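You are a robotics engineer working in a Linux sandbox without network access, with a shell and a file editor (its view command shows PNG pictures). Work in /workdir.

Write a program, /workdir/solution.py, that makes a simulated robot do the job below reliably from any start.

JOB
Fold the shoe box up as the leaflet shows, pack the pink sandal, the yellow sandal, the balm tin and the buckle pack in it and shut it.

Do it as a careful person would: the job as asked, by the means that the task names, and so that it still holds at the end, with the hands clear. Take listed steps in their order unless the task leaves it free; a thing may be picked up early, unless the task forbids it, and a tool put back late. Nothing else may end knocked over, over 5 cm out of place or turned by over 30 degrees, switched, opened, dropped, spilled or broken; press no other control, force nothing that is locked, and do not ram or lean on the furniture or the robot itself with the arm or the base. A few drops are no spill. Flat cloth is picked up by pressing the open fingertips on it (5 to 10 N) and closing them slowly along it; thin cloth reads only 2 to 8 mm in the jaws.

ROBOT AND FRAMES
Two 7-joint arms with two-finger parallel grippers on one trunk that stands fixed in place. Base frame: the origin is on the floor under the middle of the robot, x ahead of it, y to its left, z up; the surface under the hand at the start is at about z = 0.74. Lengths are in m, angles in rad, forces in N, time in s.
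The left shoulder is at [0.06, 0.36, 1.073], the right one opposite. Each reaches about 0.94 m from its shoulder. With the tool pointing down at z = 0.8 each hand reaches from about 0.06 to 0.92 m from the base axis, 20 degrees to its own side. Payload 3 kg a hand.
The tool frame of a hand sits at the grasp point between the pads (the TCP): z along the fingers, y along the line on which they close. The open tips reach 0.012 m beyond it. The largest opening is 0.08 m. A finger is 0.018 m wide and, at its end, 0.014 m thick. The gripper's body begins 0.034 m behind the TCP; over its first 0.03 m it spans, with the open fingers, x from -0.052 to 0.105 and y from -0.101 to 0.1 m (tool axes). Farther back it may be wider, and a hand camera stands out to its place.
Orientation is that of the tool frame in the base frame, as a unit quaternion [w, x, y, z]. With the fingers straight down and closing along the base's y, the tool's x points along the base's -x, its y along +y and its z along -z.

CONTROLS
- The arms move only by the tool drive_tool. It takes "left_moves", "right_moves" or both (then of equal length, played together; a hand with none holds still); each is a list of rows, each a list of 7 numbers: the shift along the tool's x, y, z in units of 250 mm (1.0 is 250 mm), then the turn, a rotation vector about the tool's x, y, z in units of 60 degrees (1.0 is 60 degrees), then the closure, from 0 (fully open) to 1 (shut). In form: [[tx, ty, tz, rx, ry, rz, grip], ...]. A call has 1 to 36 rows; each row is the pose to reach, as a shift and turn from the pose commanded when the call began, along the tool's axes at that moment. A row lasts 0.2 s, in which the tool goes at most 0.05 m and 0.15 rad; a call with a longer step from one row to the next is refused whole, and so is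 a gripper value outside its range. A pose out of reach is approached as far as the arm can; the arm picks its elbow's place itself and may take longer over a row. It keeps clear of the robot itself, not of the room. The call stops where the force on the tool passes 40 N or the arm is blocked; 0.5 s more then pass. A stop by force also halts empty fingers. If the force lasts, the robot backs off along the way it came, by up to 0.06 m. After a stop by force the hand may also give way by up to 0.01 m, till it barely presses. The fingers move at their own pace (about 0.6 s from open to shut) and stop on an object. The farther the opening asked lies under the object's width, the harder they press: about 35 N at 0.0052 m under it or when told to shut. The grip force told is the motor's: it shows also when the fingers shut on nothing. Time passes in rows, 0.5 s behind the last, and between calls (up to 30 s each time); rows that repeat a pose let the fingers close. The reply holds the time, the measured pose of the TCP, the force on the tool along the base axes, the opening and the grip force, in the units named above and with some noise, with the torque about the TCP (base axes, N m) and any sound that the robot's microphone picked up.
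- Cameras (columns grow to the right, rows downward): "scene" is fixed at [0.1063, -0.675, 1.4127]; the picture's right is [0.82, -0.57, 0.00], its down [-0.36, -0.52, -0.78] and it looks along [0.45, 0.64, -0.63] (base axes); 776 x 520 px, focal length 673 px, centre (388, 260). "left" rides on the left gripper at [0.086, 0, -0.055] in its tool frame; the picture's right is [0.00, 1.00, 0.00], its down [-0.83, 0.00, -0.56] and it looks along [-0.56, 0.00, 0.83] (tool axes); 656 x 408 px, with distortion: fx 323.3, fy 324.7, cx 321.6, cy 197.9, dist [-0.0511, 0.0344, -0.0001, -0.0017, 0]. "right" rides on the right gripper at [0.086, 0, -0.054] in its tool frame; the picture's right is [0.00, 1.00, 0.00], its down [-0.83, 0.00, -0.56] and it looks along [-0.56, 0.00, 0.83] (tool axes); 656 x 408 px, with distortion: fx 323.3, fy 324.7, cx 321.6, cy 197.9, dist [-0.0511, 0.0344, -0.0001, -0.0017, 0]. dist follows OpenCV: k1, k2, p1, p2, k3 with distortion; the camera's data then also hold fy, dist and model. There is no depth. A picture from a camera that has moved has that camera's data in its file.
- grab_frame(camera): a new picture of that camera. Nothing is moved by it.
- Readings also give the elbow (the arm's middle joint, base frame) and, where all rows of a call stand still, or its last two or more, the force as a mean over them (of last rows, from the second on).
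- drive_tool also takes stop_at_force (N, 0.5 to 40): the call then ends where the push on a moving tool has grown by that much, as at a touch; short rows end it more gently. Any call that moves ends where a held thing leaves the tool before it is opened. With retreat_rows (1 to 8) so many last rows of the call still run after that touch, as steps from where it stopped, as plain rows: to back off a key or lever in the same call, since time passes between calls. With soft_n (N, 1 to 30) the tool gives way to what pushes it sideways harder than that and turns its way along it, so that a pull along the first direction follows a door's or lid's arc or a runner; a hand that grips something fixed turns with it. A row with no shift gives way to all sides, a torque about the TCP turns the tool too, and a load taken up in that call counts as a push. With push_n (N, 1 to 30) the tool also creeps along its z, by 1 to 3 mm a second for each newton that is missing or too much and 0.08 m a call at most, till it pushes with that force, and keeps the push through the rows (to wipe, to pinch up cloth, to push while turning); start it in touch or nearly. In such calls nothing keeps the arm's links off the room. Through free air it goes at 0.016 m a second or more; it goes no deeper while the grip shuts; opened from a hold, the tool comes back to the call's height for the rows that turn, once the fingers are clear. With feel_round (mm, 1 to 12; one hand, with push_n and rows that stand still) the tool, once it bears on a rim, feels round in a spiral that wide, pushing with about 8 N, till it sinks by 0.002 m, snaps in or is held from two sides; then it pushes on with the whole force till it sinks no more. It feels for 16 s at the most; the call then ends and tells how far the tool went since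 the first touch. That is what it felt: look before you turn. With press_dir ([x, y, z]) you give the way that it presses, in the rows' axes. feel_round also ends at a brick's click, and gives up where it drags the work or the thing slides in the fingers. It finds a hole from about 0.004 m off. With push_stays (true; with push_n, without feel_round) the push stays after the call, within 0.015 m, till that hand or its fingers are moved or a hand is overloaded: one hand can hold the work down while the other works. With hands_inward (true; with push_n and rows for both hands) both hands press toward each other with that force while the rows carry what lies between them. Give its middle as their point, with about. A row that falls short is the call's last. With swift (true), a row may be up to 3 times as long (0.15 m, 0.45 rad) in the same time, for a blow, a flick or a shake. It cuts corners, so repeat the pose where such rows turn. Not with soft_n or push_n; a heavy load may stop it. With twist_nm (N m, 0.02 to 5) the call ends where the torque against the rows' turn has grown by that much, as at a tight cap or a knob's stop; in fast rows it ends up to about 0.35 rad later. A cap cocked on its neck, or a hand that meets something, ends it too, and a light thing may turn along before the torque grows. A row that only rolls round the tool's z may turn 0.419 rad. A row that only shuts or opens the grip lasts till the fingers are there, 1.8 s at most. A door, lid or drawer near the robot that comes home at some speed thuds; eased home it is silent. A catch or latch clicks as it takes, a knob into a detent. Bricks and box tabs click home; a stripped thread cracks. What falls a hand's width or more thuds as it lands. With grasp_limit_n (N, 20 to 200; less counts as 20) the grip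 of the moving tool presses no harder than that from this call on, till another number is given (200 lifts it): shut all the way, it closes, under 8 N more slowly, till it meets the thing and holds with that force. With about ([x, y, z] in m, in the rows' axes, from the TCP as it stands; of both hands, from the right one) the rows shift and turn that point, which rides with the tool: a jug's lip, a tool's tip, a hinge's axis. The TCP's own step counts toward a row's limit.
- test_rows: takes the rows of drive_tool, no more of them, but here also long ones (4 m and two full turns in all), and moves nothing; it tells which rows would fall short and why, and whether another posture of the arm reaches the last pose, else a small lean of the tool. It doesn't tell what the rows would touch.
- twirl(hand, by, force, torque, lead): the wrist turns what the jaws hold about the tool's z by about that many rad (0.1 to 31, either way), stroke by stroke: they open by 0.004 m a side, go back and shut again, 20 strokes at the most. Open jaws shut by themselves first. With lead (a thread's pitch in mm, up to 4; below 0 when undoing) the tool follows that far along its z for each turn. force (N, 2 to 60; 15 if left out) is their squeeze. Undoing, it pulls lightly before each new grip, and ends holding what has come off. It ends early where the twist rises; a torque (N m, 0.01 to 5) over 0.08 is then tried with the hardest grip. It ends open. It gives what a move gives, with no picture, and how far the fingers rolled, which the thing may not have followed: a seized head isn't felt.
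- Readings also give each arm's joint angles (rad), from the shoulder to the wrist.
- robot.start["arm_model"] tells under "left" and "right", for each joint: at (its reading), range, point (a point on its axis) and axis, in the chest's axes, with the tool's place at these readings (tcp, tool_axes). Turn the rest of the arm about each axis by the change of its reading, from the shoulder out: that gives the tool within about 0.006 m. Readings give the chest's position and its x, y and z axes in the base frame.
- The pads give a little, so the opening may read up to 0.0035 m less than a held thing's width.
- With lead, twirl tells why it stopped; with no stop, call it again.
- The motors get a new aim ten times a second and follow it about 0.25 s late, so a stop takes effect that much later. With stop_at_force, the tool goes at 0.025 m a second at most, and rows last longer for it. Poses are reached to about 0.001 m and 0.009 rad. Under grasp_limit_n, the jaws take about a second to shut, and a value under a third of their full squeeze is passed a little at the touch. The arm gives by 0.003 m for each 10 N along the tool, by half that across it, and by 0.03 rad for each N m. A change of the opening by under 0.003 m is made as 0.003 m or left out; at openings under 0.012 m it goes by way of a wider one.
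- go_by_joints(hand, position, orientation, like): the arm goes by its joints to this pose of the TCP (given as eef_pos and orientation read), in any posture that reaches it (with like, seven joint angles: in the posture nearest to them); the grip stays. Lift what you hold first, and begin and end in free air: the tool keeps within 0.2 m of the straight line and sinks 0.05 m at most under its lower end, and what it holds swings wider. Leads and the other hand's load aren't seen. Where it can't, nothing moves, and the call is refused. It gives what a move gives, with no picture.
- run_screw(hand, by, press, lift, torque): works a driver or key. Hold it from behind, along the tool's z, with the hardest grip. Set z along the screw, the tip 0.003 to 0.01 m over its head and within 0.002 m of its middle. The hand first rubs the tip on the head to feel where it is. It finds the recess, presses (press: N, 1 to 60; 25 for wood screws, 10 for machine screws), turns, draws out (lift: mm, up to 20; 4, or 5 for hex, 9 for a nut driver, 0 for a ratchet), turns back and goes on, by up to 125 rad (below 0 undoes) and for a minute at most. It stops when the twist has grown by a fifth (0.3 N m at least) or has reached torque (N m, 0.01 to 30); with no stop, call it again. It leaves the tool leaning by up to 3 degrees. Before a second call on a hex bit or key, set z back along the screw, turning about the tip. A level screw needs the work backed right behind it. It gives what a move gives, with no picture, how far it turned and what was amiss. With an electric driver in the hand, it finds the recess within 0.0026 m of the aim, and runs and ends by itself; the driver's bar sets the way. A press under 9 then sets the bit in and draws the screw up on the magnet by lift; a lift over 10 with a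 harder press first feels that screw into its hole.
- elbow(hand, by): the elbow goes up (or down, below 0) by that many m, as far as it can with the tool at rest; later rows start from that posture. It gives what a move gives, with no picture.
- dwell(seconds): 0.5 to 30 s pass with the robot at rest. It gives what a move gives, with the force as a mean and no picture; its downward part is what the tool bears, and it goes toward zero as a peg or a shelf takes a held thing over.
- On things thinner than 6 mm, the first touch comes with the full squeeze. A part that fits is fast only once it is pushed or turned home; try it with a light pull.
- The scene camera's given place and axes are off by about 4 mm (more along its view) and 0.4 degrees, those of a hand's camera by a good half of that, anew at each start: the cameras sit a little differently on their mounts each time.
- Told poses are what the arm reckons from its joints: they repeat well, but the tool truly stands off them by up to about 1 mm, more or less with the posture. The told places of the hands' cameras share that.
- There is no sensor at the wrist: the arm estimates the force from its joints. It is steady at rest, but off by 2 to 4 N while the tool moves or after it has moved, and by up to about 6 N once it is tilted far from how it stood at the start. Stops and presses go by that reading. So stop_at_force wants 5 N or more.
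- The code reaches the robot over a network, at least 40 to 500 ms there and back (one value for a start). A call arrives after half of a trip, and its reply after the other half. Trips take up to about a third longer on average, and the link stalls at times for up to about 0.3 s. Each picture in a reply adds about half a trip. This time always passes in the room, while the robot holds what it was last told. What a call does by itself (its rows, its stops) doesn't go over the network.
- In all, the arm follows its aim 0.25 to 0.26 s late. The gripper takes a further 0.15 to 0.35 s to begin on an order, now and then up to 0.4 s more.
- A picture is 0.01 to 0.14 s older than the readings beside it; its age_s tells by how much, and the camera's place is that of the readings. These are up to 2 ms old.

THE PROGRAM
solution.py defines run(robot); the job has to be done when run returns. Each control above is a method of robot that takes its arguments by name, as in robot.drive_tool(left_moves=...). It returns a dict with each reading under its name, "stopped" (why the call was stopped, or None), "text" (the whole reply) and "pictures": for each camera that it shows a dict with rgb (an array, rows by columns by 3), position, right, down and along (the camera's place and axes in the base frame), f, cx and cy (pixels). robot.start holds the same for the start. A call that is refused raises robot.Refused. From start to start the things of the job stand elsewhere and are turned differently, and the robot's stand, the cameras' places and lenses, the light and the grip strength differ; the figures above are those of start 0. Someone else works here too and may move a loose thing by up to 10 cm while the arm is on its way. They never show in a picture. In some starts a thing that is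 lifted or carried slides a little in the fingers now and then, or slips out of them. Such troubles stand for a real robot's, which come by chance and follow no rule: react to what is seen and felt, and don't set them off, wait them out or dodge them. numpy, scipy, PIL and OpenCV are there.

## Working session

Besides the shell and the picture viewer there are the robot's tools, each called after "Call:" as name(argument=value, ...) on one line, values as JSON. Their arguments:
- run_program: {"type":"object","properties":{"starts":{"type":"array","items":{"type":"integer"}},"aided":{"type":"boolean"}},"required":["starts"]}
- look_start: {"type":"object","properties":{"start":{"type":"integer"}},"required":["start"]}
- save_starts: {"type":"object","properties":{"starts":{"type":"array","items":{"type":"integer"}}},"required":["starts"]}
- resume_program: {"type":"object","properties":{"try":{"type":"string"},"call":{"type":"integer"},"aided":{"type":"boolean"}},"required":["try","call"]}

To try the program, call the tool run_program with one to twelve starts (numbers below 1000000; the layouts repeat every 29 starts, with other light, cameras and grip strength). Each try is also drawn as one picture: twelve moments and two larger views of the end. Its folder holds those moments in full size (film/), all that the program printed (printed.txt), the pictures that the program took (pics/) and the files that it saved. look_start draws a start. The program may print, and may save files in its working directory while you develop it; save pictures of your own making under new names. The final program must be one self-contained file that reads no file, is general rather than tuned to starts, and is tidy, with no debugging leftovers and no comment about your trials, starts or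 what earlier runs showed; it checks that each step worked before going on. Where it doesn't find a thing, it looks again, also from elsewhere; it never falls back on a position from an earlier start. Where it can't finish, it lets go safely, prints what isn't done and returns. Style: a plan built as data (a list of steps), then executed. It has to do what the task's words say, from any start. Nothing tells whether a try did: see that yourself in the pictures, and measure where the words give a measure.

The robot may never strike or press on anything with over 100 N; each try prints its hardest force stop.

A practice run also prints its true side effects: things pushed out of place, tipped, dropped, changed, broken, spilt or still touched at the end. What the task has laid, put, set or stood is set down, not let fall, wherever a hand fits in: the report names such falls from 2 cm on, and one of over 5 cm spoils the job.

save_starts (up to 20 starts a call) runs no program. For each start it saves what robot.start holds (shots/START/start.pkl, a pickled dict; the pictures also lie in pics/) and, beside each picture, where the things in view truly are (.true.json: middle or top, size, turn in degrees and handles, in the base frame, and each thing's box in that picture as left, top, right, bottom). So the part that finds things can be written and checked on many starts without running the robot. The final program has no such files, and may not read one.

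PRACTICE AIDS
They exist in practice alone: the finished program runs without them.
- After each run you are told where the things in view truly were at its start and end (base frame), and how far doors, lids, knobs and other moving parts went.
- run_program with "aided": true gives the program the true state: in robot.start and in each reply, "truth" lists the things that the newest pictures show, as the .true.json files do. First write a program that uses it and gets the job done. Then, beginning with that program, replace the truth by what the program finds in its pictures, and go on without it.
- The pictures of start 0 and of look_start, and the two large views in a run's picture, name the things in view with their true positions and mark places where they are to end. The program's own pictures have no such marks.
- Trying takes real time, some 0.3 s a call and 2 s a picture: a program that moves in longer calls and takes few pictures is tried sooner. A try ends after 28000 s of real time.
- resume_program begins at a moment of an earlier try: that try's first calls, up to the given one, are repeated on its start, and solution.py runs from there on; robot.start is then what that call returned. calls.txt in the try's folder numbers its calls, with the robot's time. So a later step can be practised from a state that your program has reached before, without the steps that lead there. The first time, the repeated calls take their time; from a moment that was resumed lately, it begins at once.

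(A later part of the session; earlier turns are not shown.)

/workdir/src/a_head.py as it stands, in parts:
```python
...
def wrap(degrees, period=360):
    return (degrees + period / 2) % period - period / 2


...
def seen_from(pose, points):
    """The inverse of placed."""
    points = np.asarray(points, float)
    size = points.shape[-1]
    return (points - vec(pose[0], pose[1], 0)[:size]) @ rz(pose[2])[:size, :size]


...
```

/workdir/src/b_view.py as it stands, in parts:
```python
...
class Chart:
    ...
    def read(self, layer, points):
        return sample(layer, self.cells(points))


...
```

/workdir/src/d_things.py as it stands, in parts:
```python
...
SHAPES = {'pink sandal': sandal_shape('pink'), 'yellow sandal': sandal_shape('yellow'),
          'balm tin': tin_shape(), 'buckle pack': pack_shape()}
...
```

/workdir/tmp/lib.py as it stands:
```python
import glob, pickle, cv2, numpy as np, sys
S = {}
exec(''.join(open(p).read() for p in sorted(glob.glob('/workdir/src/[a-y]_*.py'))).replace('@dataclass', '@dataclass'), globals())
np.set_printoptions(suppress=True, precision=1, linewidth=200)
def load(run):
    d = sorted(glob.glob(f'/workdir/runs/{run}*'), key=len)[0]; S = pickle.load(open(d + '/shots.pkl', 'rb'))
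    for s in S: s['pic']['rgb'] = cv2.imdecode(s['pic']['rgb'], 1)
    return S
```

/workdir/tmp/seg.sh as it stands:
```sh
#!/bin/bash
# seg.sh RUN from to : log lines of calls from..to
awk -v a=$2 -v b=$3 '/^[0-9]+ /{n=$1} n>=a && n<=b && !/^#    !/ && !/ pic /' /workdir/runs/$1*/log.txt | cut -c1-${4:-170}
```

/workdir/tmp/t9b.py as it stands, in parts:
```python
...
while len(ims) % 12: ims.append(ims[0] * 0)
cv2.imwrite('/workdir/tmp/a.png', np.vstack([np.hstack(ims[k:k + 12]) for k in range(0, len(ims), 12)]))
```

```bash
cd /workdir
for s in 10 13; do echo == $s; awk '/^21 @/{p=1} p' runs/081_start$s/notes.txt | cut -c1-170; done; tmp/seg.sh 081_start10 498 520; python3 - <<'E'
import pickle
for s in (10,13,14,27):
    S=pickle.load(open(f'/workdir/runs/081_start{s}/shots.pkl','rb')); print(s, [(i,x['n'],x['cam'][0]) for i,x in enumerate(S)][-24:])
E
```

```text
== 10
21 @444 822s pack the pink sandal
   446 look64 d[0.2 0.2] 0.0 err [ 0.4 -1.4] 0.1
22 @459 851s pack the yellow sandal
   461 look67 d[-0.1 -0. ] -0.0 err [ 0.3 -1.4] 0.1
23 @477 885s make room between the sandals
   479 look70 d[0.  0.1] 0.0 err [-0.7 -1.4] 0.1
24 @482 897s pack the balm tin
   485 look71 d[ 3.3 -0.8] -0.0 err [-0.4 -2.2] 0.0
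25 @498 925s pack the buckle pack
   500 look74 d[ 0.3 -0.3] 0.0 err [-0.  -2.5] 0.1
   ! 511 set_down:1481 stopped in row 1 (right hand): the force on the tool passed its limit at 40 N (the readings are from after the stop); the commanded pose is now the
26 @514 955s shut the lid
   516 look77 d[0.  0.7] -0.0 err [-0.  -1.8] 0.1
   536 look78 d[-2.1  0.5] -0.2 err [-0.1  0.8] -0.1 bw=87 lid=89(88) fla=33(90)
END
== 13
21 @455 874s pack the pink sandal
   457 look64 d[-0. -0.] -0.1 err [ 0.8 -2. ] -0.3
22 @470 903s pack the yellow sandal
   472 look67 d[-0.1 -0.1] 0.1 err [ 0.8 -2.1] -0.2
23 @488 938s make room between the sandals
   490 look70 d[0.4 0.1] -0.1 err [ 0.1 -1.9] -0.2
24 @493 953s pack the balm tin
   496 look71 d[-3.4 -0.7] -0.2 err [ 0.8 -2. ] -0.5
>> pack the balm tin: the balm tin is not in the jaws
   507 look74 d[ 0.1 -0.1] -0.0 err [ 1.  -2.1] -0.5
   ! 524 set_down:1477 stopped in row 5 (left hand): the held thing left the tool; the commanded pose is now the measured one
>> pack the balm tin: stopped in row 5 (left hand): the held thing left the tool; the commanded pose is now the measured one
   529 look82 d[-0.2  0.5] -0.0 err [ 0.8 -1.6] -0.5 wt=90(80)
25 @542 1034s pack the buckle pack
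   544 look85 d[-0.5 -0.5] -0.1 err [ 0.3 -2.1] -0.6
26 @559 1065s shut the lid
   561 look88 d[-0.   0.3] 0.0 err [ 0.3 -1.8] -0.6
   581 look89 d[ -1.9 -16.8] 0.9 err [-0.  -1.7] 0.3 bw=59(50) lid=34(43) fla=79(60)
>> shut the lid: the lid has sprung open
   584 look91 d[0.  0.2] 0.0 err [ 0.  -1.5] 0.3 fla=79(60)
   604 look92 d[ -0.7 -17.2] 0.4 err [ 0.1 -1.7] -0.3 bw=57(51) lid=40(45) fla=16(63)
>> shut the lid: the lid has sprung open
   609 look94 d[0.6 1.5] 0.1 err [ 0.7 -0.2] -0.3 fla=16(63)
   629 look95 d[0.5 1.7] 0.0 err [ 0.8 -1.5] -0.2 bw=89 lid=88(90) fla=85(89)
END
498 925s pack:1527 | l [0.1 160.5 217.4] F[-1.1 -0.8 1.4] g79.6 | r [-1.9 -277.8 219.8] F[-1.1 -2.1 0.2] g79.9
# 25 @498 925s pack the buckle pack
499 926s pack:1521 | l [0.2 160.4 218. ] F[-0.7 -1.3 1.3] g79.6 | r [-2. -278.3 219.9] F[-1.3 -2. 0.2] g79.9
#    500 look74 d[ 0.3 -0.3] 0.0 err [-0.  -2.5] 0.1
501 930s locate:1430 | l [0. 160.8 217.9] F[-0.8 -1.4 1.4] g79.6 | r [154.2 -327. 199. ] F[-1.7 -0.8 0.4] g79.9
503 933s pick:1447 | l [-0.1 160.7 218. ] F[-0.5 -1.4 1.3] g79.6 | r [153. -327.6 120.1] F[-0.4 0.4 0.3] g79.9
505 934s pick:1455 | l [-0.2 160.8 218. ] F[-0.5 -1.3 1.3] g79.6 | r [152.8 -327.3 38.3] F[-1.2 -0.4 1.3] g72.0
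506 936s pick:1456 | l [-0.1 160.8 218. ] F[-0.5 -1.3 1.3] g79.6 | r [152.3 -327.5 20.5] F[-0.7 0.4 1.7] g72.0
507 938s pick:1457 | l [-0.1 160.8 218. ] F[-0.5 -1.3 1.3] g79.6 | r [152.2 -327.5 20.4] F[-0.6 0.6 1.8] g50.8
508 940s pack:1524 | l [0.6 270.4 217.3] F[0.7 -1.6 3. ] g79.6 | r [152.2 -327.3 20.4] F[0. 1.6 1.4] g50.8
509 947s set_down:1477 | l [0.6 270. 217.4] F[1. -0. 1.8] g79.6 | r [-2.9 25.1 41. ] F[0.1 1. -0.2] g50.8
510 949s set_down:1478 | l [0.7 270. 217.3] F[1.2 -0.2 2.1] g79.6 | r [-2.5 25.2 23.7] F[-0.7 -0.8 1.5] g50.8
511 950s set_down:1481 | l [0.8 270. 217.3] F[1.2 -0.4 2. ] g79.6 | r [-2.1 25.6 24.1] F[-0.3 -0.1 -0.3] g60.8
   ! stopped in row 1 (right hand): the force on the tool passed its limit at 40 N (the readings are from after the stop); the commanded pose is now the measured one
512 951s set_down:1482 | l [0.8 270. 217.2] F[1. -0.6 1.7] g79.6 | r [-2.2 24.7 109.4] F[-0.3 -0.8 -0.1] g60.5
513 952s pack:1527 | l [0.9 270. 217.2] F[1.2 -0.2 1.1] g79.6 | r [-1.6 25.8 216.8] F[-1. 0. 0.2] g60.5
514 955s pack:1527 | l [0.9 269.6 217.4] F[1. -0.3 0.8] g79.6 | r [1. -280.6 216.9] F[-2.6 0. 1.3] g79.6
# 26 @514 955s shut the lid
515 956s shut_lid:1359 | l [0.3 159.5 217.3] F[-1.6 1.1 -1.1] g79.6 | r [-0.1 -279.6 216.7] F[-1.7 -0.4 0.5] g79.6
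#    516 look77 d[0.  0.7] -0.0 err [-0.  -1.8] 0.1
517 961s shut_lid:1367 | l [0.1 113. 87.1] F[0.2 -0.7 2.4] g59.8 | r [0.5 -336.4 123.8] F[-1.6 0.9 0.7] g59.8
518 962s shut_lid:1368 | l [0.7 97.3 42.1] F[-0.7 -0.9 -0.6] g59.8 | r [0.1 -336.6 123.8] F[-1.3 0.6 0.1] g59.8
519 966s shut_lid:1369 | l [0.5 97.3 42.3] F[0.4 -2. -1. ] g59.8 | r [-0.8 -99.2 129.1] F[-3.1 -0.7 1.4] g59.4
520 968s shut_lid:1371 | l [1.2 99.2 42.4] F[0. 1. -1.] g59.8 | r [-0.1 -76. 71.8] F[-0.2 -3.5 1. ] g59.0
10 [(56, 383, 'r'), (57, 388, 'r'), (58, 404, 'r'), (59, 413, 'r'), (60, 417, 'r'), (61, 425, 'r'), (62, 429, 'r'), (63, 444, 'l'), (64, 446, 'l'), (65, 448, 'l'), (66, 450, 'l'), (67, 461, 'l'), (68, 464, 'r'), (69, 466, 'r'), (70, 479, 'l'), (71, 485, 'l'), (72, 487, 'l'), (73, 489, 'l'), (74, 500, 'l'), (75, 502, 'r'), (76, 504, 'r'), (77, 516, 'l'), (78, 535, 'l'), (79, 536, 'r')]
13 [(73, 500, 'l'), (74, 507, 'l'), (75, 509, 'l'), (76, 512, 'l'), (77, 513, 'r'), (78, 515, 'l'), (79, 516, 'r'), (80, 518, 'l'), (81, 520, 'l'), (82, 529, 'l'), (83, 531, 'l'), (84, 533, 'l'), (85, 544, 'l'), (86, 546, 'r'), (87, 548, 'r'), (88, 561, 'l'), (89, 580, 'l'), (90, 581, 'r'), (91, 584, 'l'), (92, 603, 'l'), (93, 604, 'r'), (94, 609, 'l'), (95, 628, 'l'), (96, 629, 'r')]
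14 [(61, 422, 'r'), (62, 426, 'r'), (63, 434, 'r'), (64, 438, 'r'), (65, 453, 'l'), (66, 455, 'l'), (67, 457, 'l'), (68, 459, 'l'), (69, 470, 'l'), (70, 473, 'r'), (71, 475, 'r'), (72, 488, 'l'), (73, 494, 'l'), (74, 496, 'l'), (75, 498, 'l'), (76, 507, 'l'), (77, 509, 'l'), (78, 511, 'l'), (79, 522, 'l'), (80, 524, 'r'), (81, 526, 'r'), (82, 538, 'l'), (83, 557, 'l'), (84, 558, 'r')]
27 [(53, 392, 'r'), (54, 396, 'r'), (55, 404, 'r'), (56, 408, 'r'), (57, 423, 'l'), (58, 425, 'l'), (59, 427, 'l'), (60, 429, 'l'), (61, 440, 'l'), (62, 443, 'r'), (63, 445, 'r'), (64, 458, 'l'), (65, 464, 'l'), (66, 466, 'l'), (67, 468, 'l'), (68, 479, 'l'), (69, 481, 'r'), (70, 483, 'r'), (71, 495, 'l'), (72, 514, 'l'), (73, 515, 'r'), (74, 518, 'l'), (75, 537, 'l'), (76, 538, 'r')]
```

```bash
cd /workdir; cat > tmp/multi.py <<'E'
#!/usr/bin/env python3
# multi.py cols RUN:idx,idx ... -> tmp/a.png
import sys, glob, pickle, cv2, numpy as np
cols = int(sys.argv[1]); ims = []
for a in sys.argv[2:]:
    run, idx = a.split(':'); S = pickle.load(open(sorted(glob.glob(f'/workdir/runs/{run}*'), key=len)[0] + '/shots.pkl', 'rb'))
    for i in map(int, idx.split(',')):
        im = cv2.imdecode(S[i]['pic']['rgb'], 1)[:, :, ::-1].copy(); im = (255 * (im / 255) ** 0.75).astype(np.uint8)
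        cv2.putText(im, f"{run[4:]} {i} {S[i]['cam']} @{S[i]['n']}", (5, 20), 0, 0.6, (0, 0, 255), 2); ims.append(im)
while len(ims) % cols: ims.append(np.zeros_like(ims[0]))
cv2.imwrite('/workdir/tmp/a.png', np.vstack([np.hstack(ims[i:i + cols]) for i in range(0, len(ims), cols)]))
E
python3 tmp/multi.py 3 081_start10:70,71,77 081_start13:82,85,88 081_start14:76,79,82 081_start27:65,68,71; for s in 14 27; do echo == $s; awk '/^21 @/{p=1} p' runs/081_start$s/notes.txt | cut -c1-140; done
```

```text
== 14
21 @453 884s pack the pink sandal
   455 look66 d[ 0.1 -0.3] -0.1 err [ 0.6 -2. ] 0.2 lid=-5(10)
22 @468 913s pack the yellow sandal
   470 look69 d[0.2 0.1] 0.0 err [ 0.8 -1.9] 0.2 lid=-5(10)
23 @486 948s make room between the sandals
   488 look72 d[ 0.1 -0.3] 0.1 err [ 0.8 -1.2] 0.3 lid=-6(9)
24 @491 960s pack the balm tin
   494 look73 d[-0.9 -1. ] 0.0 err [ 0.9 -2.2] 0.3 lid=-6(9)
   ! 502 set_down:1477 stopped in row 5 (left hand): the held thing left the tool; the commanded pose is now the measured one
>> pack the balm tin: stopped in row 5 (left hand): the held thing left the tool; the commanded pose is now the measured one
   507 look76 d[-0.3  0.2] -0.1 err [ 0.6 -2. ] 0.2 lid=-6(9)
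25 @520 1013s pack the buckle pack
   522 look79 d[ 0.1 -0.5] -0.0 err [ 0.7 -2.5] 0.2 lid=-7(9)
26 @536 1046s shut the lid
   538 look82 d[-0.5 -1.6] 0.0 err [ 0.3 -2.1] 0.2 lid=-7(8)
   558 look83 d[ 0.8 -0.1] 0.0 err [ 1.1 -2.2] -0.8 wt=59(82) iw=88(97) bw=91 lid=91(95) fla=135(85)
END
== 27
21 @423 839s pack the pink sandal
   425 look58 d[ 0.3 -0. ] 0.1 err [ 0.5 -2.3] 0.7 wt=52(80) iw=46(99)
22 @438 870s pack the yellow sandal
   440 look61 d[-0.   0.2] -0.1 err [ 0.4 -2.1] 0.6 wt=51(80) iw=44(99)
23 @456 904s make room between the sandals
   458 look64 d[0.2 0.1] -0.0 err [ 0.6 -2. ] 0.6 wt=52(80) iw=43(99)
24 @461 916s pack the balm tin
   464 look65 d[ 0.7 -0.6] -0.3 err [ 0.3 -1.6] 0.4 wt=53(80) iw=42(99)
25 @477 945s pack the buckle pack
   479 look68 d[ 0.2 -0.4] -0.0 err [ 0.6 -2. ] 0.3 wt=53(80) iw=40(99)
26 @493 979s shut the lid
   495 look71 d[0.1 0.4] 0.2 err [ 0.7 -1.6] 0.5 wt=54(80) iw=39(99)
   515 look72 d[ -2.9 -16.2] 0.2 err [ 0.5 -2.9] 0.7 wt=55(80) iw=39(99) bw=60(50) lid=31(43) fla=85(61)
>> shut the lid: the lid has sprung open
   518 look74 d[-0.1  0.4] -0.1 err [ 0.4 -2.5] 0.6 wt=56(80) iw=37(99) lid=32(43) fla=85(61)
   538 look75 d[-0.3  2. ] 0.4 err [ 0.1 -0.5] -0.1 wt=55(80) iw=35(99) bw=90(88) lid=91(94) fla=85(86)
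END
```

View /workdir/tmp/a.png

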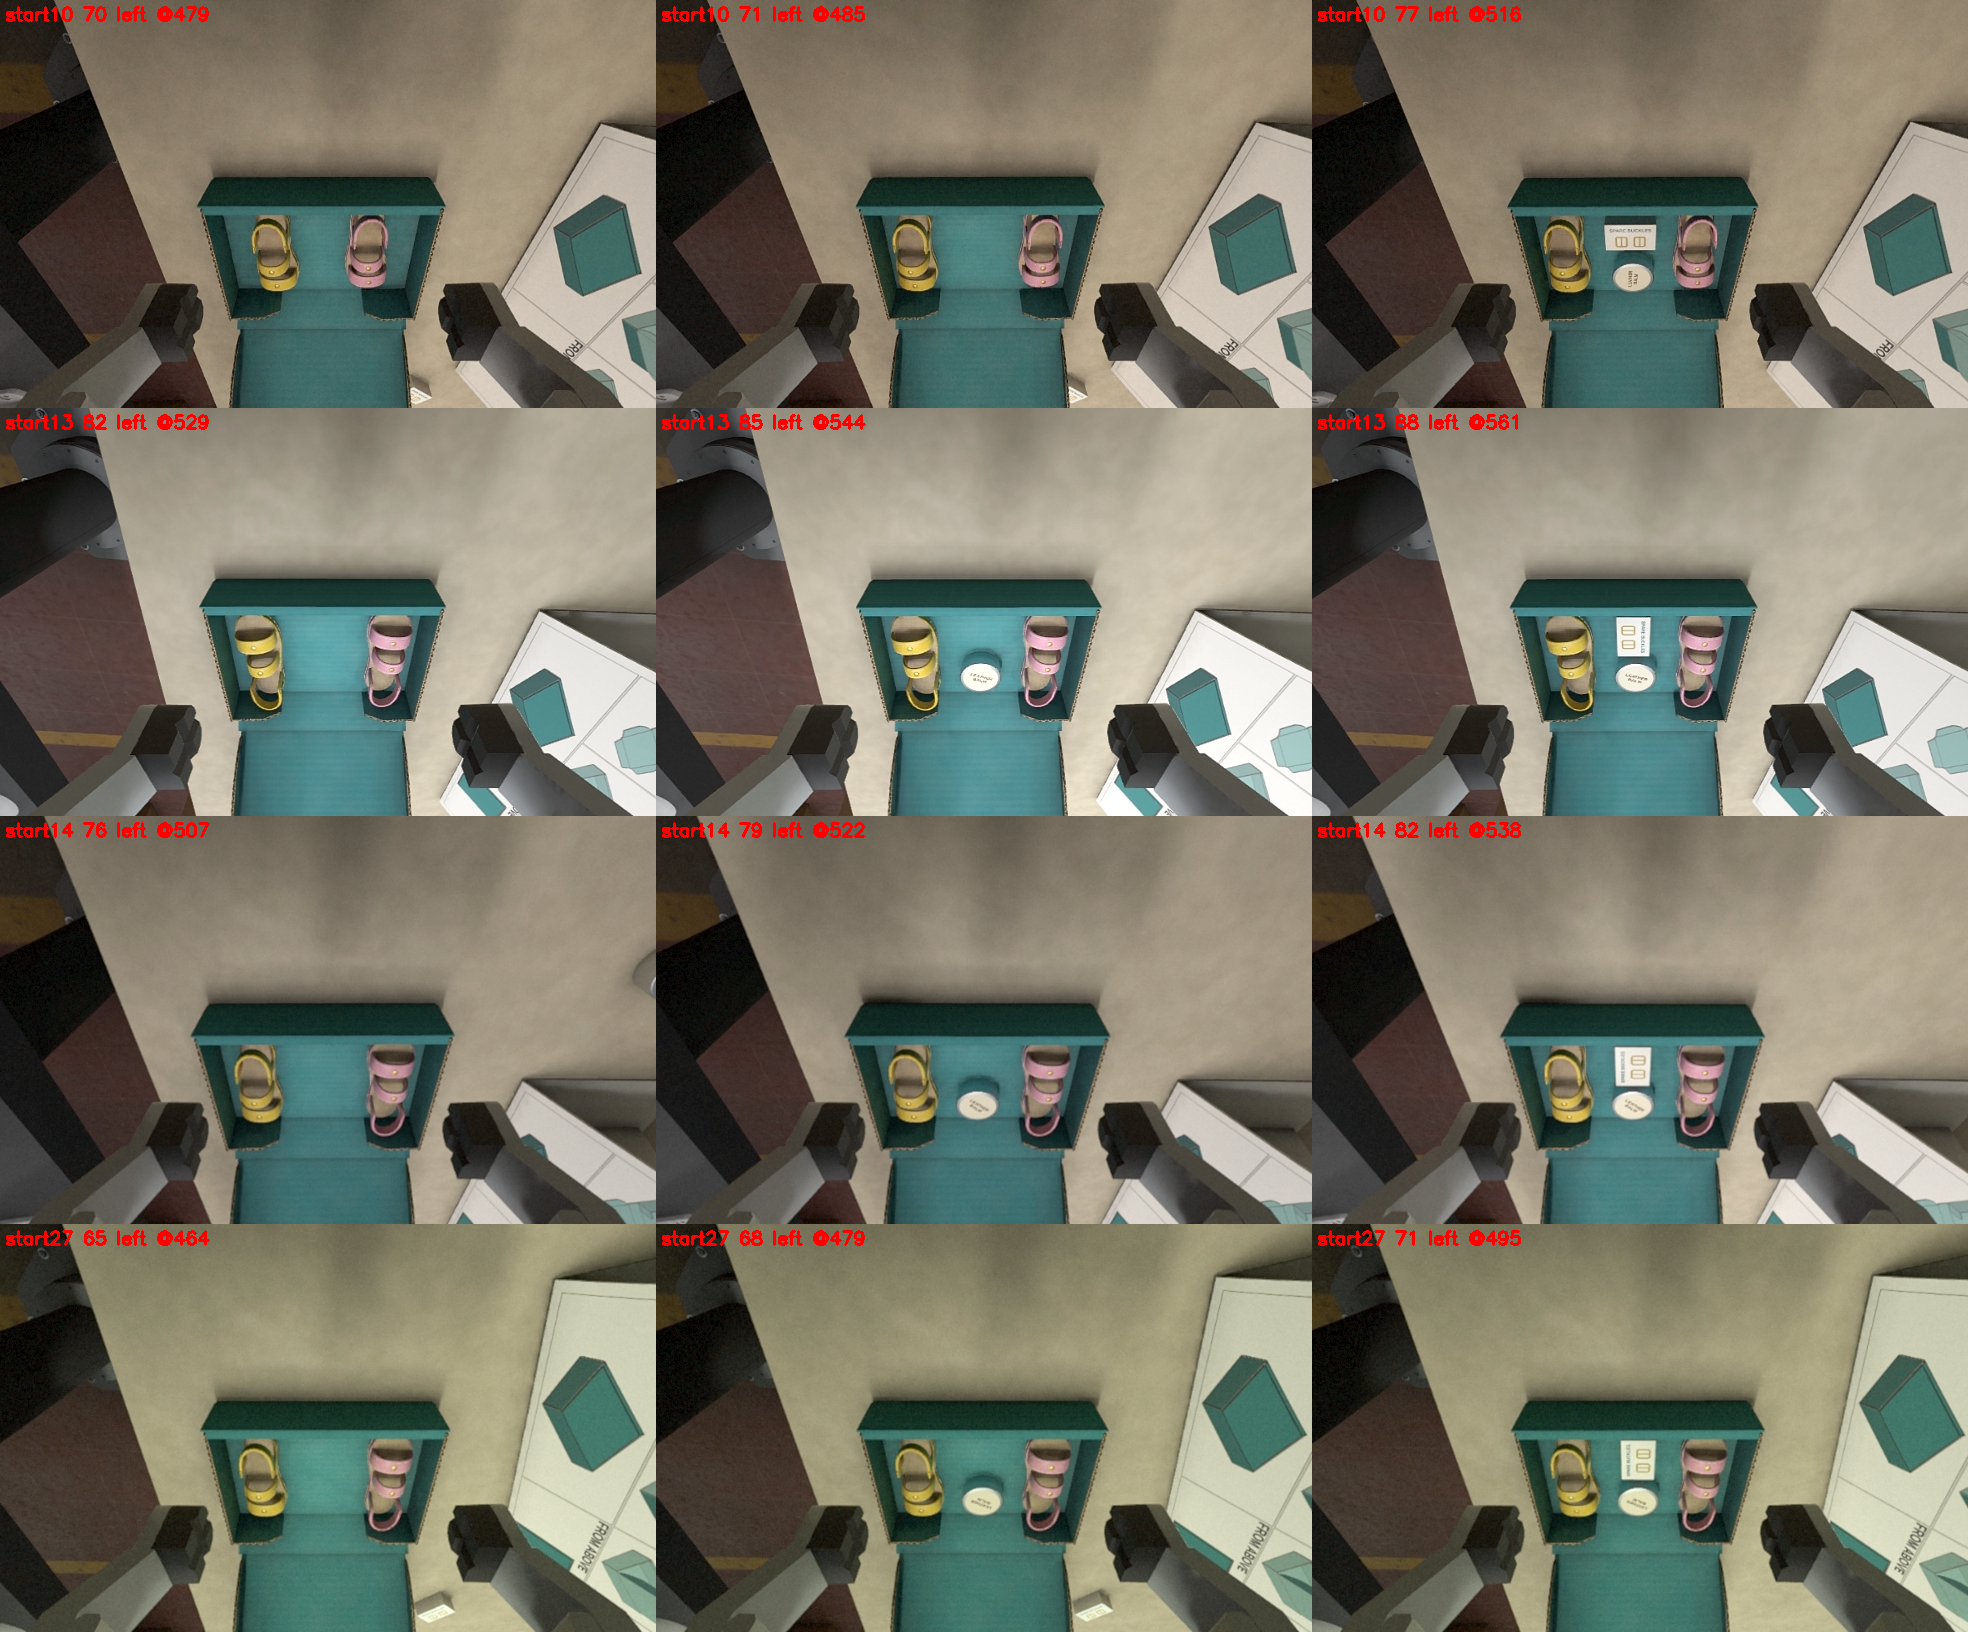

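```bash
cd /workdir; cat > tmp/inbox.py <<'E'
exec(open('/workdir/tmp/lib.py').read())
for a in sys.argv[1:]:
    run, i = a.split(':'); S = pickle.load(open(sorted(glob.glob(f'/workdir/runs/{run}*'), key=len)[0] + '/shots.pkl', 'rb'))
    for i in i.split(','):
        T = {t['name']: t for t in S[int(i)]['truth']}; b = T.get('shoe box')
        if not b: print('no box'); continue
        fr = (*(np.array(b['centre'][:2]) * 1000), b['yaw'] - 180)
        print(run, i, ' | '.join(f"{n[:4]} {seen_from(fr, np.array(T[n]['centre']) * 1000 - 740 * Z)} {wrap(T[n]['yaw'] - fr[2]):.0f} t{T[n].get('tilt')}" for n in SHAPES if n in T))
E
python3 tmp/inbox.py 081_start10:70,71,77 081_start13:70,71,88,91,94 081_start14:72,73,82 081_start27:64,65,71,74; tmp/seg.sh 081_start10 519 534 150; tmp/seg.sh 081_start13 562 579 150;  tmp/seg.sh 081_start13 610 627 150
```

```text
081_start10 70 pink [50. -1. 23.] -88 t0 | yell [-51.  -6.  23.] -90 t0 | balm [ 13. 339.  10.] 147 t0 | buck [ 157. -328.   11.] -44 t0
081_start10 71 pink [67. -1. 23.] -86 t0 | yell [-71.  -7.  23.] -94 t0 | balm [ 10. 339.  10.] 147 t0 | buck [ 154. -328.   11.] -44 t0
081_start10 77 pink [68. -1. 23.] -87 t0 | yell [-72.  -7.  23.] -94 t0 | balm [ -0. -37.  13.] 87 t0 | buck [-3. 25. 14.] 0 t0
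081_start13 70 pink [47.7 -5.  23. ] 91 t0 | yell [-48.3 -10.   23. ] 91 t0 | balm [ 29.1 343.8  10. ] 40 t0 | buck [  84.6 -371.9   11. ] 173 t0
081_start13 71 pink [70.8 -5.4 23. ] 86 t0 | yell [-66.5 -11.1  23. ] 95 t0 | balm [ 33.2 344.4  10. ] 40 t0 | buck [  88.7 -371.3   11. ] 173 t0
081_start13 88 pink [70.7 -6.4 23. ] 86 t0 | yell [-67.5 -11.   23. ] 94 t0 | balm [  1.4 -34.3  13. ] -19 t0 | buck [-0.2 27.2 14. ] -91 t0
081_start13 91 pink [70.  -3.3 23. ] 87 t0 | yell [-68.4  -9.9  23. ] 95 t0 | balm [  1.5 -33.3  13. ] -18 t0 | buck [-1.2 27.3 14. ] -90 t0
081_start13 94 pink [71.  -4.7 23. ] 86 t0 | yell [-67.7  -9.8  23. ] 95 t0 | balm [  1.8 -34.5  13. ] -19 t0 | buck [-0.7 27.3 14. ] -90 t0
081_start14 72 pink [49. -5. 23.] 91 t0 | yell [-47.  -7.  23.] -91 t0 | balm [299. 119.  10.] 14 t0 | buck [  79. -377.   11.] 97 t0
081_start14 73 pink [69. -6. 23.] 89 t0 | yell [-67.  -9.  23.] -93 t0 | balm [300. 119.  10.] 14 t0 | buck [  80. -377.   11.] 97 t0
081_start14 82 pink [69. -5. 23.] 89 t0 | yell [-67.  -8.  23.] -93 t0 | balm [ -0. -36.  13.] -42 t0 | buck [ 0. 24. 14.] 90 t0
081_start27 64 pink [49.8 -5.7 23. ] 91 t0 | yell [-50.2  -6.3  23. ] -88 t0 | balm [ 65.8 279.9  10. ] -152 t0 | buck [ 187.4 -305.7   11. ] 45 t0
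081_start27 65 pink [68.8 -6.4 23. ] 87 t0 | yell [-67.3  -6.7  23. ] -91 t0 | balm [ 64.8 280.9  10. ] -152 t0 | buck [ 186.5 -304.7   11. ] 45 t0
081_start27 71 pink [68.8 -6.4 23. ] 87 t0 | yell [-67.3  -7.7  23. ] -91 t0 | balm [  1.7 -37.1  13. ] 151 t0 | buck [ 0.9 26.  14. ] 90 t0
081_start27 74 pink [68.9 -5.4 23. ] 87 t0 | yell [-67.3  -7.7  23. ] -91 t0 | balm [  0.7 -38.   13. ] 151 t0 | buck [ 0.9 26.  14. ] 90 t0
519 966s shut_lid:1369 | l [0.5 97.3 42.3] F[0.4 -2. -1. ] g59.8 | r [-0.8 -99.2 129.1] F[-3.1 -0.7 1.4] g59.4
520 968s shut_lid:1371 | l [1.2 99.2 42.4] F[0. 1. -1.] g59.8 | r [-0.1 -76. 71.8] F[-0.2 -3.5 1. ] g59.0
521 971s shut_lid:1373 | l [0.3 153.4 144.3] F[1.3 -1.2 1.5] g59.8 | r [-0.8 -73.6 72.8] F[-0.6 0.4 4.1] g59.8
522 972s shut_lid:1374 | l [0.3 153.4 144.4] F[1.2 -1. 1.6] g59.8 | r [-0.9 -66. 69.7] F[0.1 -1.8 3.4] g59.8
523 975s shut_lid:1377 | l [0.8 92.3 114.8] F[0.1 -0.6 2. ] g59.8 | r [-0.8 -65.4 68.8] F[0.1 0.3 0.2] g59.8
524 976s shut_lid:1377 | l [0.4 83.6 101.6] F[1.4 2.3 2.6] g59.4 | r [-0.6 -67.2 68.7] F[-0.1 -1.9 0.4] g60.1
525 977s shut_lid:1377 | l [0.2 74.7 99.3] F[1.3 2.2 3.1] g59.8 | r [-0.6 -68.1 68.7] F[0.2 -3.5 0.8] g60.5
526 978s shut_lid:1382 | l [0.9 76.9 87.3] F[-0.4 3.5 3. ] g59.8 | r [-0.2 -65.3 67.3] F[0.7 -2.6 2.4] g59.8
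527 979s shut_lid:1382 | l [0.7 76.9 79.6] F[0. 3. 1.] g59.8 | r [0.4 -63.6 66.7] F[-0.5 -1.7 3.2] g59.8
528 980s shut_lid:1382 | l [0.7 78.8 76.2] F[1.3 3.1 2.6] g59.8 | r [0.1 -61.9 64.7] F[-2.6 -3. 5.1] g59.8
529 983s shut_lid:1384 | l [0.2 151.5 108.7] F[-0.3 -1.6 0.3] g59.8 | r [-0.9 -60.4 64.7] F[-0.4 0.2 3.3] g59.8
530 984s shut_lid:1386 | l [0.1 151.7 108.8] F[-0.2 -1.5 -0.3] g59.8 | r [-0.2 -54.1 63.6] F[-5. -2.9 14.3] g59.4
531 988s shut_lid:1387 | l [0.2 151.7 108.8] F[-0.1 -1.5 -0.3] g59.8 | r [-0.1 -54. 63.5] F[-4.6 -2.5 14.1] g59.4
532 989s shut_lid:1389 | l [0.5 151.7 108.5] F[0.1 -1.7 -0.1] g59.8 | r [-0.7 -145.4 118.3] F[-0.2 0.3 0.8] g59.8
533 991s shut_lid:1391 | l [0.5 151.3 250.2] F[0.5 -0.7 -0.3] g59.8 | r [-0.6 -145.1 249.5] F[1.4 -0.5 0. ] g59.8
534 994s shut_lid:1391 | l [0.3 159.2 250. ] F[1. 0.3 1.8] g79.6 | r [0.6 -280.5 250.3] F[-2.8 0.2 1.9] g79.6
562 1072s shut_lid:1367 | l [1.2 113.2 86.5] F[-0.2 0.1 2.3] g59.8 | r [0.9 -324.3 140.3] F[-0.9 -2.2 -1.3] g60.5
563 1073s shut_lid:1368 | l [0.1 97.7 42.5] F[-0.1 0.5 1.1] g59.8 | r [0.7 -324.2 140.5] F[-0.9 -1.9 0.6] g60.5
564 1076s shut_lid:1369 | l [0.3 97.4 42.6] F[0.7 -0.9 1.3] g59.8 | r [-1.2 -99. 130.7] F[-0.4 -3.5 2.2] g60.5
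565 1079s shut_lid:1371 | l [0.8 99.1 42.6] F[1.3 2.6 1.3] g59.8 | r [-0.4 -75.5 73. ] F[0.4 -6.8 1.9] g60.2
566 1081s shut_lid:1373 | l [-0.2 154.3 146.3] F[0. 0.5 2.2] g59.8 | r [-1.1 -73.7 74. ] F[-0.9 -3.7 0.5] g60.5
567 1082s shut_lid:1374 | l [-0.2 154. 145.7] F[-0.5 0.3 2. ] g59.8 | r [-1.2 -66. 71.5] F[-0.6 -3.1 4.2] g60.9
568 1086s shut_lid:1377 | l [0.7 90.4 121.2] F[1.6 2.1 5.6] g59.8 | r [-1.4 -65.5 70.2] F[0.6 -1.6 0.6] g60.5
569 1087s shut_lid:1377 | l [0.9 83. 105. ] F[1. 4.4 4.8] g59.8 | r [-1.2 -66.8 69.8] F[0.3 -4.1 2. ] g60.9
570 1088s shut_lid:1377 | l [0. 74.1 101.1] F[0.8 5.6 5.4] g59.8 | r [-0.8 -67.8 70.1] F[-0.1 -5.9 1.3] g61.5
571 1089s shut_lid:1382 | l [1. 76.6 90.8] F[-1.3 5.4 4. ] g59.8 | r [-0.2 -64.3 69.5] F[0.3 -5.4 1.8] g60.9
572 1090s shut_lid:1382 | l [0.4 76.7 81.6] F[0.8 5.2 2.2] g59.8 | r [-0.1 -62.3 68.7] F[3.2 -7.6 0.9] g60.5
573 1091s shut_lid:1382 | l [1.2 77.6 78.3] F[1. 4.3 1.1] g59.8 | r [0.3 -60.3 67.8] F[-2. -7.1 5.7] g60.2
574 1093s shut_lid:1384 | l [-0.2 152.3 109.2] F[-0.4 -0.2 1.6] g59.8 | r [0.5 -59.3 67.4] F[0.1 -4.9 4.7] g60.5
575 1095s shut_lid:1386 | l [-0.6 152.2 109.4] F[-0.2 -0.4 1.9] g59.8 | r [2.1 -54.7 74.4] F[-4.4 -11.4 25. ] g59.8
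576 1099s shut_lid:1387 | l [-0.6 152.2 109.4] F[-0.1 -0.4 1.8] g59.8 | r [2.3 -54.6 74.4] F[-3.5 -10.7 24.8] g59.8
577 1100s shut_lid:1389 | l [-0.2 151.9 109. ] F[-0.1 -0.3 2.3] g59.8 | r [-0.7 -145.6 119.7] F[0.5 -1.1 0.8] g60.5
578 1102s shut_lid:1391 | l [-0.4 151.7 250.3] F[-0.1 -0.1 0.7] g59.8 | r [-0.5 -145.4 250.8] F[0.7 -2.4 -0.1] g60.5
579 1105s shut_lid:1391 | l [-0.7 159.4 250.8] F[1.2 0.4 -0.2] g79.6 | r [-0.6 -280.4 251. ] F[1.2 -1. -1.2] g77.5
610 1164s shut_lid:1367 | l [0.1 113.6 88.2] F[0.3 0.2 0. ] g61.2 | r [-0.8 -233.1 103.8] F[-0.5 -3.7 0.6] g59.5
611 1166s shut_lid:1368 | l [0.4 97.9 42.2] F[0.3 1. 2.4] g61.2 | r [-1.1 -232.9 104.2] F[-0.5 -2.2 0.6] g59.5
612 1169s shut_lid:1369 | l [0.2 97.1 42.1] F[0.1 0.4 3. ] g61.2 | r [-0.5 -114.2 73.2] F[0.7 -2.1 2. ] g59.5
613 1170s shut_lid:1371 | l [0.4 97.7 42.1] F[0.1 1.7 2.9] g61.2 | r [-0.4 -75.2 73.1] F[-0. -6.3 0.3] g59.8
614 1173s shut_lid:1373 | l [-0.4 153.5 144. ] F[0.7 0.3 1.5] g61.2 | r [-0.6 -74.7 73.5] F[-1.2 -2.3 -0.2] g59.5
615 1174s shut_lid:1374 | l [-0.4 153.4 144.1] F[0.1 0.4 1.7] g61.2 | r [-0.5 -66.8 70. ] F[-0.8 -2.3 0.8] g59.5
616 1177s shut_lid:1377 | l [0.3 91.1 115.9] F[-0.4 -0.2 2.6] g61.2 | r [-0.4 -66.7 69.8] F[0.5 -2.4 0.4] g59.5
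617 1178s shut_lid:1377 | l [0.9 81.5 104.3] F[-0.7 1.8 4.2] g61.5 | r [-0.4 -66.6 69.7] F[0.6 -2.8 0.8] g59.5
618 1179s shut_lid:1377 | l [1. 72.7 100.8] F[-0.4 3.8 2.9] g61.2 | r [-0.4 -67.7 69.9] F[0.1 -4.2 0.5] g59.5
619 1181s shut_lid:1382 | l [0.7 75.3 89.6] F[0.4 1.4 2.4] g61.2 | r [0.2 -64.5 69.1] F[0. -4. 3.7] g59.5
620 1182s shut_lid:1382 | l [0.6 75.9 80.7] F[-0.4 3.5 3.2] g61.2 | r [0.1 -62.8 67.7] F[0.7 -3.4 4.6] g59.5
621 1183s shut_lid:1382 | l [0.6 77.7 75.8] F[-0.2 4.4 2.1] g61.2 | r [0.3 -60.5 65.9] F[0.4 -5.7 6.7] g59.5
622 1185s shut_lid:1384 | l [-0.5 151.8 107.8] F[0.2 -0.4 0.7] g61.2 | r [0. -60.4 64.6] F[0.7 -3.2 3.4] g59.5
623 1187s shut_lid:1386 | l [-0. 151.8 107.9] F[-0.1 -0.9 0.4] g61.2 | r [0.7 -55.9 62.1] F[-1.6 -3.9 8.4] g59.2
624 1191s shut_lid:1387 | l [-0. 151.6 107.8] F[-0.2 -0.7 0.1] g61.2 | r [0.7 -56. 62.1] F[0.2 -2.1 7.6] g59.5
625 1192s shut_lid:1389 | l [0. 151.2 107.7] F[0. 0.4 0.8] g61.2 | r [-0.1 -146.4 118.8] F[1.2 0.2 -1.8] g59.5
626 1194s shut_lid:1391 | l [-0.6 151.7 249.2] F[1.4 -0.9 1.3] g61.2 | r [-0.1 -147.2 249.3] F[0.4 -1.1 -1.7] g59.5
627 1198s shut_lid:1391 | l [0.4 159.3 251.1] F[0.2 0.7 0.4] g78.2 | r [0.4 -279.5 251.2] F[-0.3 -0.2 0.6] g77.5
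```

```bash
cd /workdir; tmp/seg.sh 081_start0 340 356 200 | cut -c1-200; tmp/seg.sh 081_start15 360 470 200 | grep -E "^   ! \[|>>" | awk 'NR%3==1' | cut -c1-200; tmp/seg.sh 081_start21 139 148 200; cat tmp/ik.py | head -50; cat tmp/air3.py
```

```text
#    340 look55 d[-0.4 -1.3] 0.3 err [0.2 0.7] 0.0 iw=57(99) nw=99(99)
# 16 @340 686s prise up the far wing
341 688s hold:870 | l [-0.2 -150.1 101.3] F[-0. -1.7 -2. ] g70.9 | r [-0.3 -278.7 149.7] F[0.4 0.8 0.5] g79.7
342 690s hold:870 | l [0.2 -149.4 109.6] F[-0.2 -2. -1.9] g70.9 | r [0.8 -279.5 150.3] F[0.2 -0.1 -0.2] g79.7
#    343 look56 d[0.  0.2] -0.1 err [ 1.2 -0.1] -0.0 wt=57(80)
344 693s hold:878 | l [-0.2 -149.6 17.3] F[-1.7 1.6 8.2] g70.9 | r [1. -279.7 150.4] F[0.9 0.1 -0.6] g79.7
345 695s press:884 | l [0.4 -150.1 17. ] F[-2.5 5.7 21.1] g70.9 | r [0.9 -279.5 150.5] F[1. 0.1 -0.5] g79.7
346 697s lift_edge:1066 | l [0.4 -150.1 17. ] F[-3.1 6. 21.2] g70.9 | r [110.6 -250.4 83.4] F[0.9 -0. 0.4] g79.7
347 700s lift_edge:1067 | l [0.4 -150.1 17. ] F[-1.9 5.3 20.7] g70.9 | r [110.6 -249.9 13.9] F[-1.1 0.6 5.6] g79.4
348 702s lift_edge:1070 | l [0.4 -150.2 17. ] F[-2.4 5.6 20.9] g70.9 | r [105.6 -250. 14.3] F[3.1 -2.4 2.6] g79.9
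   ! right hand out of reach, approached as far as the arm can: row 8 (row 8: the arm would meet the other arm; short by 0.004 m and 0.0 rad)
   ! [-0.079, 0.902, 0.738, 2.145, -1.206, 0.251, 0.01] [-2.396, -0.569, 2.84, 2.264, 0.466, 0.403, -1.534] [0.3489, 0.327, 1.221] [0.2508, -0.2179, 1.2969]
349 704s press:884 | l [0.4 -150.2 17. ] F[-2.4 5.6 21.1] g70.9 | r [105.6 -250. 14.3] F[3.2 -2.6 2.6] g79.9
350 706s lift_edge:1070 | l [0.4 -150.2 17. ] F[-2.2 5.5 21. ] g70.9 | r [105.5 -250.3 14.4] F[4.1 -1.9 4.7] g79.9
   ! right hand out of reach, approached as far as the arm can: row 5 (row 5: the arm would meet the other arm; short by 0.003 m and 0.0 rad)
   ! [-0.079, 0.902, 0.738, 2.145, -1.206, 0.251, 0.01] [-2.396, -0.569, 2.838, 2.264, 0.464, 0.407, -1.539] [0.3489, 0.327, 1.221] [0.2508, -0.2179, 1.2969]
351 708s press:884 | l [0.4 -150.2 17. ] F[-2.3 5.4 21. ] g70.9 | r [105.5 -250.3 14.4] F[4. -2.1 4.8] g79.9
352 709s lift_edge:1070 | l [0.4 -150.2 17. ] F[-2.3 5.4 20.9] g70.9 | r [105.5 -250.2 14.4] F[2.8 -3.1 5.2] g79.9
   ! right hand out of reach, approached as far as the arm can: row 4 (row 4: the arm would meet the other arm; short by 0.003 m and 0.0 rad)
   ! [-0.079, 0.902, 0.738, 2.145, -1.206, 0.251, 0.01] [-2.395, -0.569, 2.838, 2.262, 0.464, 0.408, -1.536] [0.3489, 0.327, 1.221] [0.2499, -0.2168, 1.297]
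# >> prise up the far wing: a pose is out of reach
353 710s withdraw:901 | l [0.4 -150.2 17. ] F[-2.3 5.4 21. ] g70.9 | r [105.5 -250.2 14.4] F[2.7 -3.2 5.4] g79.9
   ! left hand out of reach, approached as far as the arm can: row 1 (row 1: the arm would meet the other arm; short by 0.031 m and 0.0 rad)
   ! [-0.079, 0.902, 0.738, 2.145, -1.206, 0.251, 0.01] [-2.395, -0.569, 2.838, 2.262, 0.464, 0.408, -1.536] [0.3489, 0.327, 1.221] [0.2499, -0.2168, 1.297]
354 712s withdraw:901 | l [0.4 -150.3 17. ] F[-2.2 5.7 21. ] g70.9 | r [105.3 -250.8 107.6] F[1.5 -0.5 -0.1] g79.7
355 713s withdraw:903 | l [-0.1 -151.1 102.1] F[-0.1 -1.1 -1.3] g70.9 | r [106. -250.6 107.6] F[0.9 -0.3 -1. ] g79.7
356 716s withdraw:903 | l [-0.5 159.7 148.8] F[0.2 -1.3 0.3] g79.0 | r [1.3 -279.8 150. ] F[2.1 -0.1 -0.5] g79.7
   ! [-0.14, 0.983, 0.796, 2.047, -1.141, 0.342, -0.126] [-2.459, -0.635, 2.848, 2.126, 0.415, 0.471, -1.52] [0.36, 0.3429, 1.2] [0.2699, -0.2198, 1.281]
# >> prise up the far wing: a pose is out of reach
   ! [0.019, 0.866, 0.641, 2.082, -0.84, 0.211, -0.316] [-2.457, -0.635, 2.845, 2.126, 0.426, 0.478, -1.525] [0.3419, 0.3049, 1.2279] [0.2698, -0.2199, 1.2809]
   ! [0.019, 0.866, 0.641, 2.082, -0.84, 0.211, -0.316] [-2.457, -0.635, 2.845, 2.126, 0.426, 0.478, -1.525] [0.3419, 0.3049, 1.2279] [0.2698, -0.2199, 1.2809]
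   ! [0.047, 0.852, 0.62, 2.086, -0.792, 0.199, -0.339] [-2.45, -0.635, 2.836, 2.128, 0.442, 0.478, -1.543] [0.3391, 0.2991, 1.231] [0.269, -0.219, 1.2801]
   ! [-0.03, 0.785, 0.714, 2.128, -0.747, 0.26, -0.37] [-2.194, -0.529, 2.56, 2.161, 0.522, 0.641, -1.593] [0.329, 0.3139, 1.252] [0.224, -0.2089, 1.3109]
   ! [-0.15, 1.005, 0.815, 2.033, -1.15, 0.361, -0.143] [-2.463, -0.632, 2.847, 2.135, 0.426, 0.469, -1.525] [0.3629, 0.345, 1.195] [0.2701, -0.2221, 1.281]
#    139 look25 d[0.9 0.3] -0.2 err [-0.1  0.8] -0.3 ns=97 nfe=-39 nbe=-39(-40)
# 7 @139 243s fold the near front ear in
140 245s hold:870 | l [-1.4 159.7 150.4] F[-0.3 -0.1 0.4] g77.9 | r [-1.2 -195.1 104.6] F[-1. 1.5 0.7] g69.9
141 246s hold:870 | l [-0.3 160.6 150.2] F[-0.2 -0.1 0.1] g77.9 | r [0.4 -194.9 110.1] F[-1.9 0.8 0.8] g69.9
#    142 look26 d[-0.2 -0.2] -0.0 err [-0.3  0.6] -0.3
143 249s hold:878 | l [-0.1 160.2 150.4] F[-0.3 -0.2 -0.9] g77.9 | r [-0. -194.8 16.4] F[-0.8 0.2 8.6] g69.7
144 251s press:884 | l [-0.2 160.2 150.4] F[-0.2 -0.2 -0.8] g77.9 | r [-0. -194.8 16.1] F[0.2 -2.1 21. ] g69.7
145 253s fold_ear:1147 | l [-103.8 111.8 96.1] F[0.3 -0.4 1.4] g77.9 | r [-0. -194.8 16.1] F[-0.4 -0.6 21.1] g69.7
146 254s fold_ear:1148 | l [-104.3 111.9 79.1] F[-0.8 -1.1 -0.3] g77.9 | r [-0. -194.8 16.1] F[0. -0.4 21.1] g69.7
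   ! left hand out of reach, approached as far as the arm can: row 1 (row 1: the arm would meet the robot's body; short by 0.013 m and 0.0 rad)
   ! [1.672, -0.145, -1.251, 3.033, -0.74, 0.208, -0.492] [-0.143, 0.496, 0.483, 2.616, -1.286, 0.099, 0.07] [0.1398, 0.3719, 1.3891] [0.278, -0.353, 1.3161]
# >> fold the near front ear in: a pose is out of reach
147 255s withdraw:901 | l [-104.6 112. 109.1] F[0.5 0. -0.4] g77.9 | r [-0. -194.8 16.1] F[-1.4 -2.6 25.1] g69.7
148 256s withdraw:901 | l [-104.1 111.5 109.2] F[0.2 -0.4 -0.1] g77.9 | r [0.5 -193.9 105. ] F[-1.3 0.9 0.1] g69.9
import pickle, numpy as np
from scipy.spatial.transform import Rotation as R
from scipy.optimize import least_squares
st = pickle.load(open('/workdir/shots/0/start.pkl', 'rb')); np.set_printoptions(precision=2, suppress=True)
for h, s in (('left', 1), ('right', -1)):
    M = st['arm_model'][h]; J = [dict(axis=a, at=b, point=c) for a, b, c in zip(M['axis'], M['at'], M['point'])]
    def fk(q):
        Rm, t = np.eye(3), np.zeros(3); pts = []
        for j, a in zip(J, q):
            r = R.from_rotvec(np.array(j['axis']) * (a - j['at'])).as_matrix(); p = np.array(j['point']); pts.append(Rm @ p + t)
            Rm, t = Rm @ r, t + Rm @ (p - r @ p)
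        return Rm @ np.array(M['tcp']) + t + (0, 0, 1.073), Rm @ np.array(M['tool_axes']).T, pts
    def res(q):
        p, r, pts = fk(q)
        return np.r_[p - (0.54, s * 0.36, 1.08), R.from_matrix(r @ np.diag([-1, 1, -1])).as_rotvec(), pts[3][1] - s * 0.51]
    print(h, least_squares(res, [-0.9, 0.5, 1, 2, -0.4, 1, 0]).x)
import glob
s = ''.join(l for p in sorted(glob.glob('/workdir/src/[a-y]_*.py')) for l in open(p) if not l.lstrip().startswith('PEEK('))
s += '''
import re
def run(robot):
    arms = Arms(robot); out = []
    for frame in [(474, 80, -6), (474, 80, -6), (532, 80, -8)]:
        for lean, along in ((16, -248), (21, -250)):
            W = lambda p: p.shifted(z=50).within(frame)
            try:
                arms.travel({h: LOOKOUT[h].at_height(200).within(frame) for h in HANDS}, 200)
                arms.spread_elbow('right'); arms.travel(dict(right=W(ON_LID.pose)), 200); arms.raise_elbow('left'); arms.travel(dict(left=W(Pose(vec(0, 70, 20), DOWN))), 200); arms.travel(dict(left=W(LOOKOUT['left'])), 200)
                arms.spread_elbow('left')
                arms.travel(dict(right=W(LOOKOUT['right']), left=W(Pose(vec(0, -149, 18), rx(-lean) @ ACROSS['left'], 70))), 200); arms.raise_elbow('right')
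            except Trouble as t: out.append(f'{frame} {lean} {t}')
            o = f'{frame} {lean}:'
            for name in ('near wing', 'far wing'):
                fold = replace(FOLDS[name], along=along)
                for path in ([fold.pad(48, 70), fold.pad(48, 0), fold.pad(30, 0)], fold.arc(15, 168, 10, pace=30), [fold.pad(22, 70)]):
                    f = arms.attempt(dict(right=[W(p) for p in path]))
                    o += f' | {arms.elbow_aside("left"):.0f} {arms.elbow_aside("right"):.0f}'
                    if f: o += ' !' + ' '.join(f'{h[0]} {w[-14:]} {s}' for h, w, s in re.findall(r'(left|right) hand out of reach.*?\\(row \\d+: ([^;]*); short by ([0-9.]*) m', arms.reply['text'])) + str(arms.reply['stopped'] or '')[:60]
            out.append(o + str(np.round(arms.reply['left_joint angles'], 1)) + str(np.round(arms.reply['right_joint angles'], 1)))
    open('reach.txt', 'w').write('\\n'.join(out))
'''
open('/workdir/solution.py', 'w').write(s)
```

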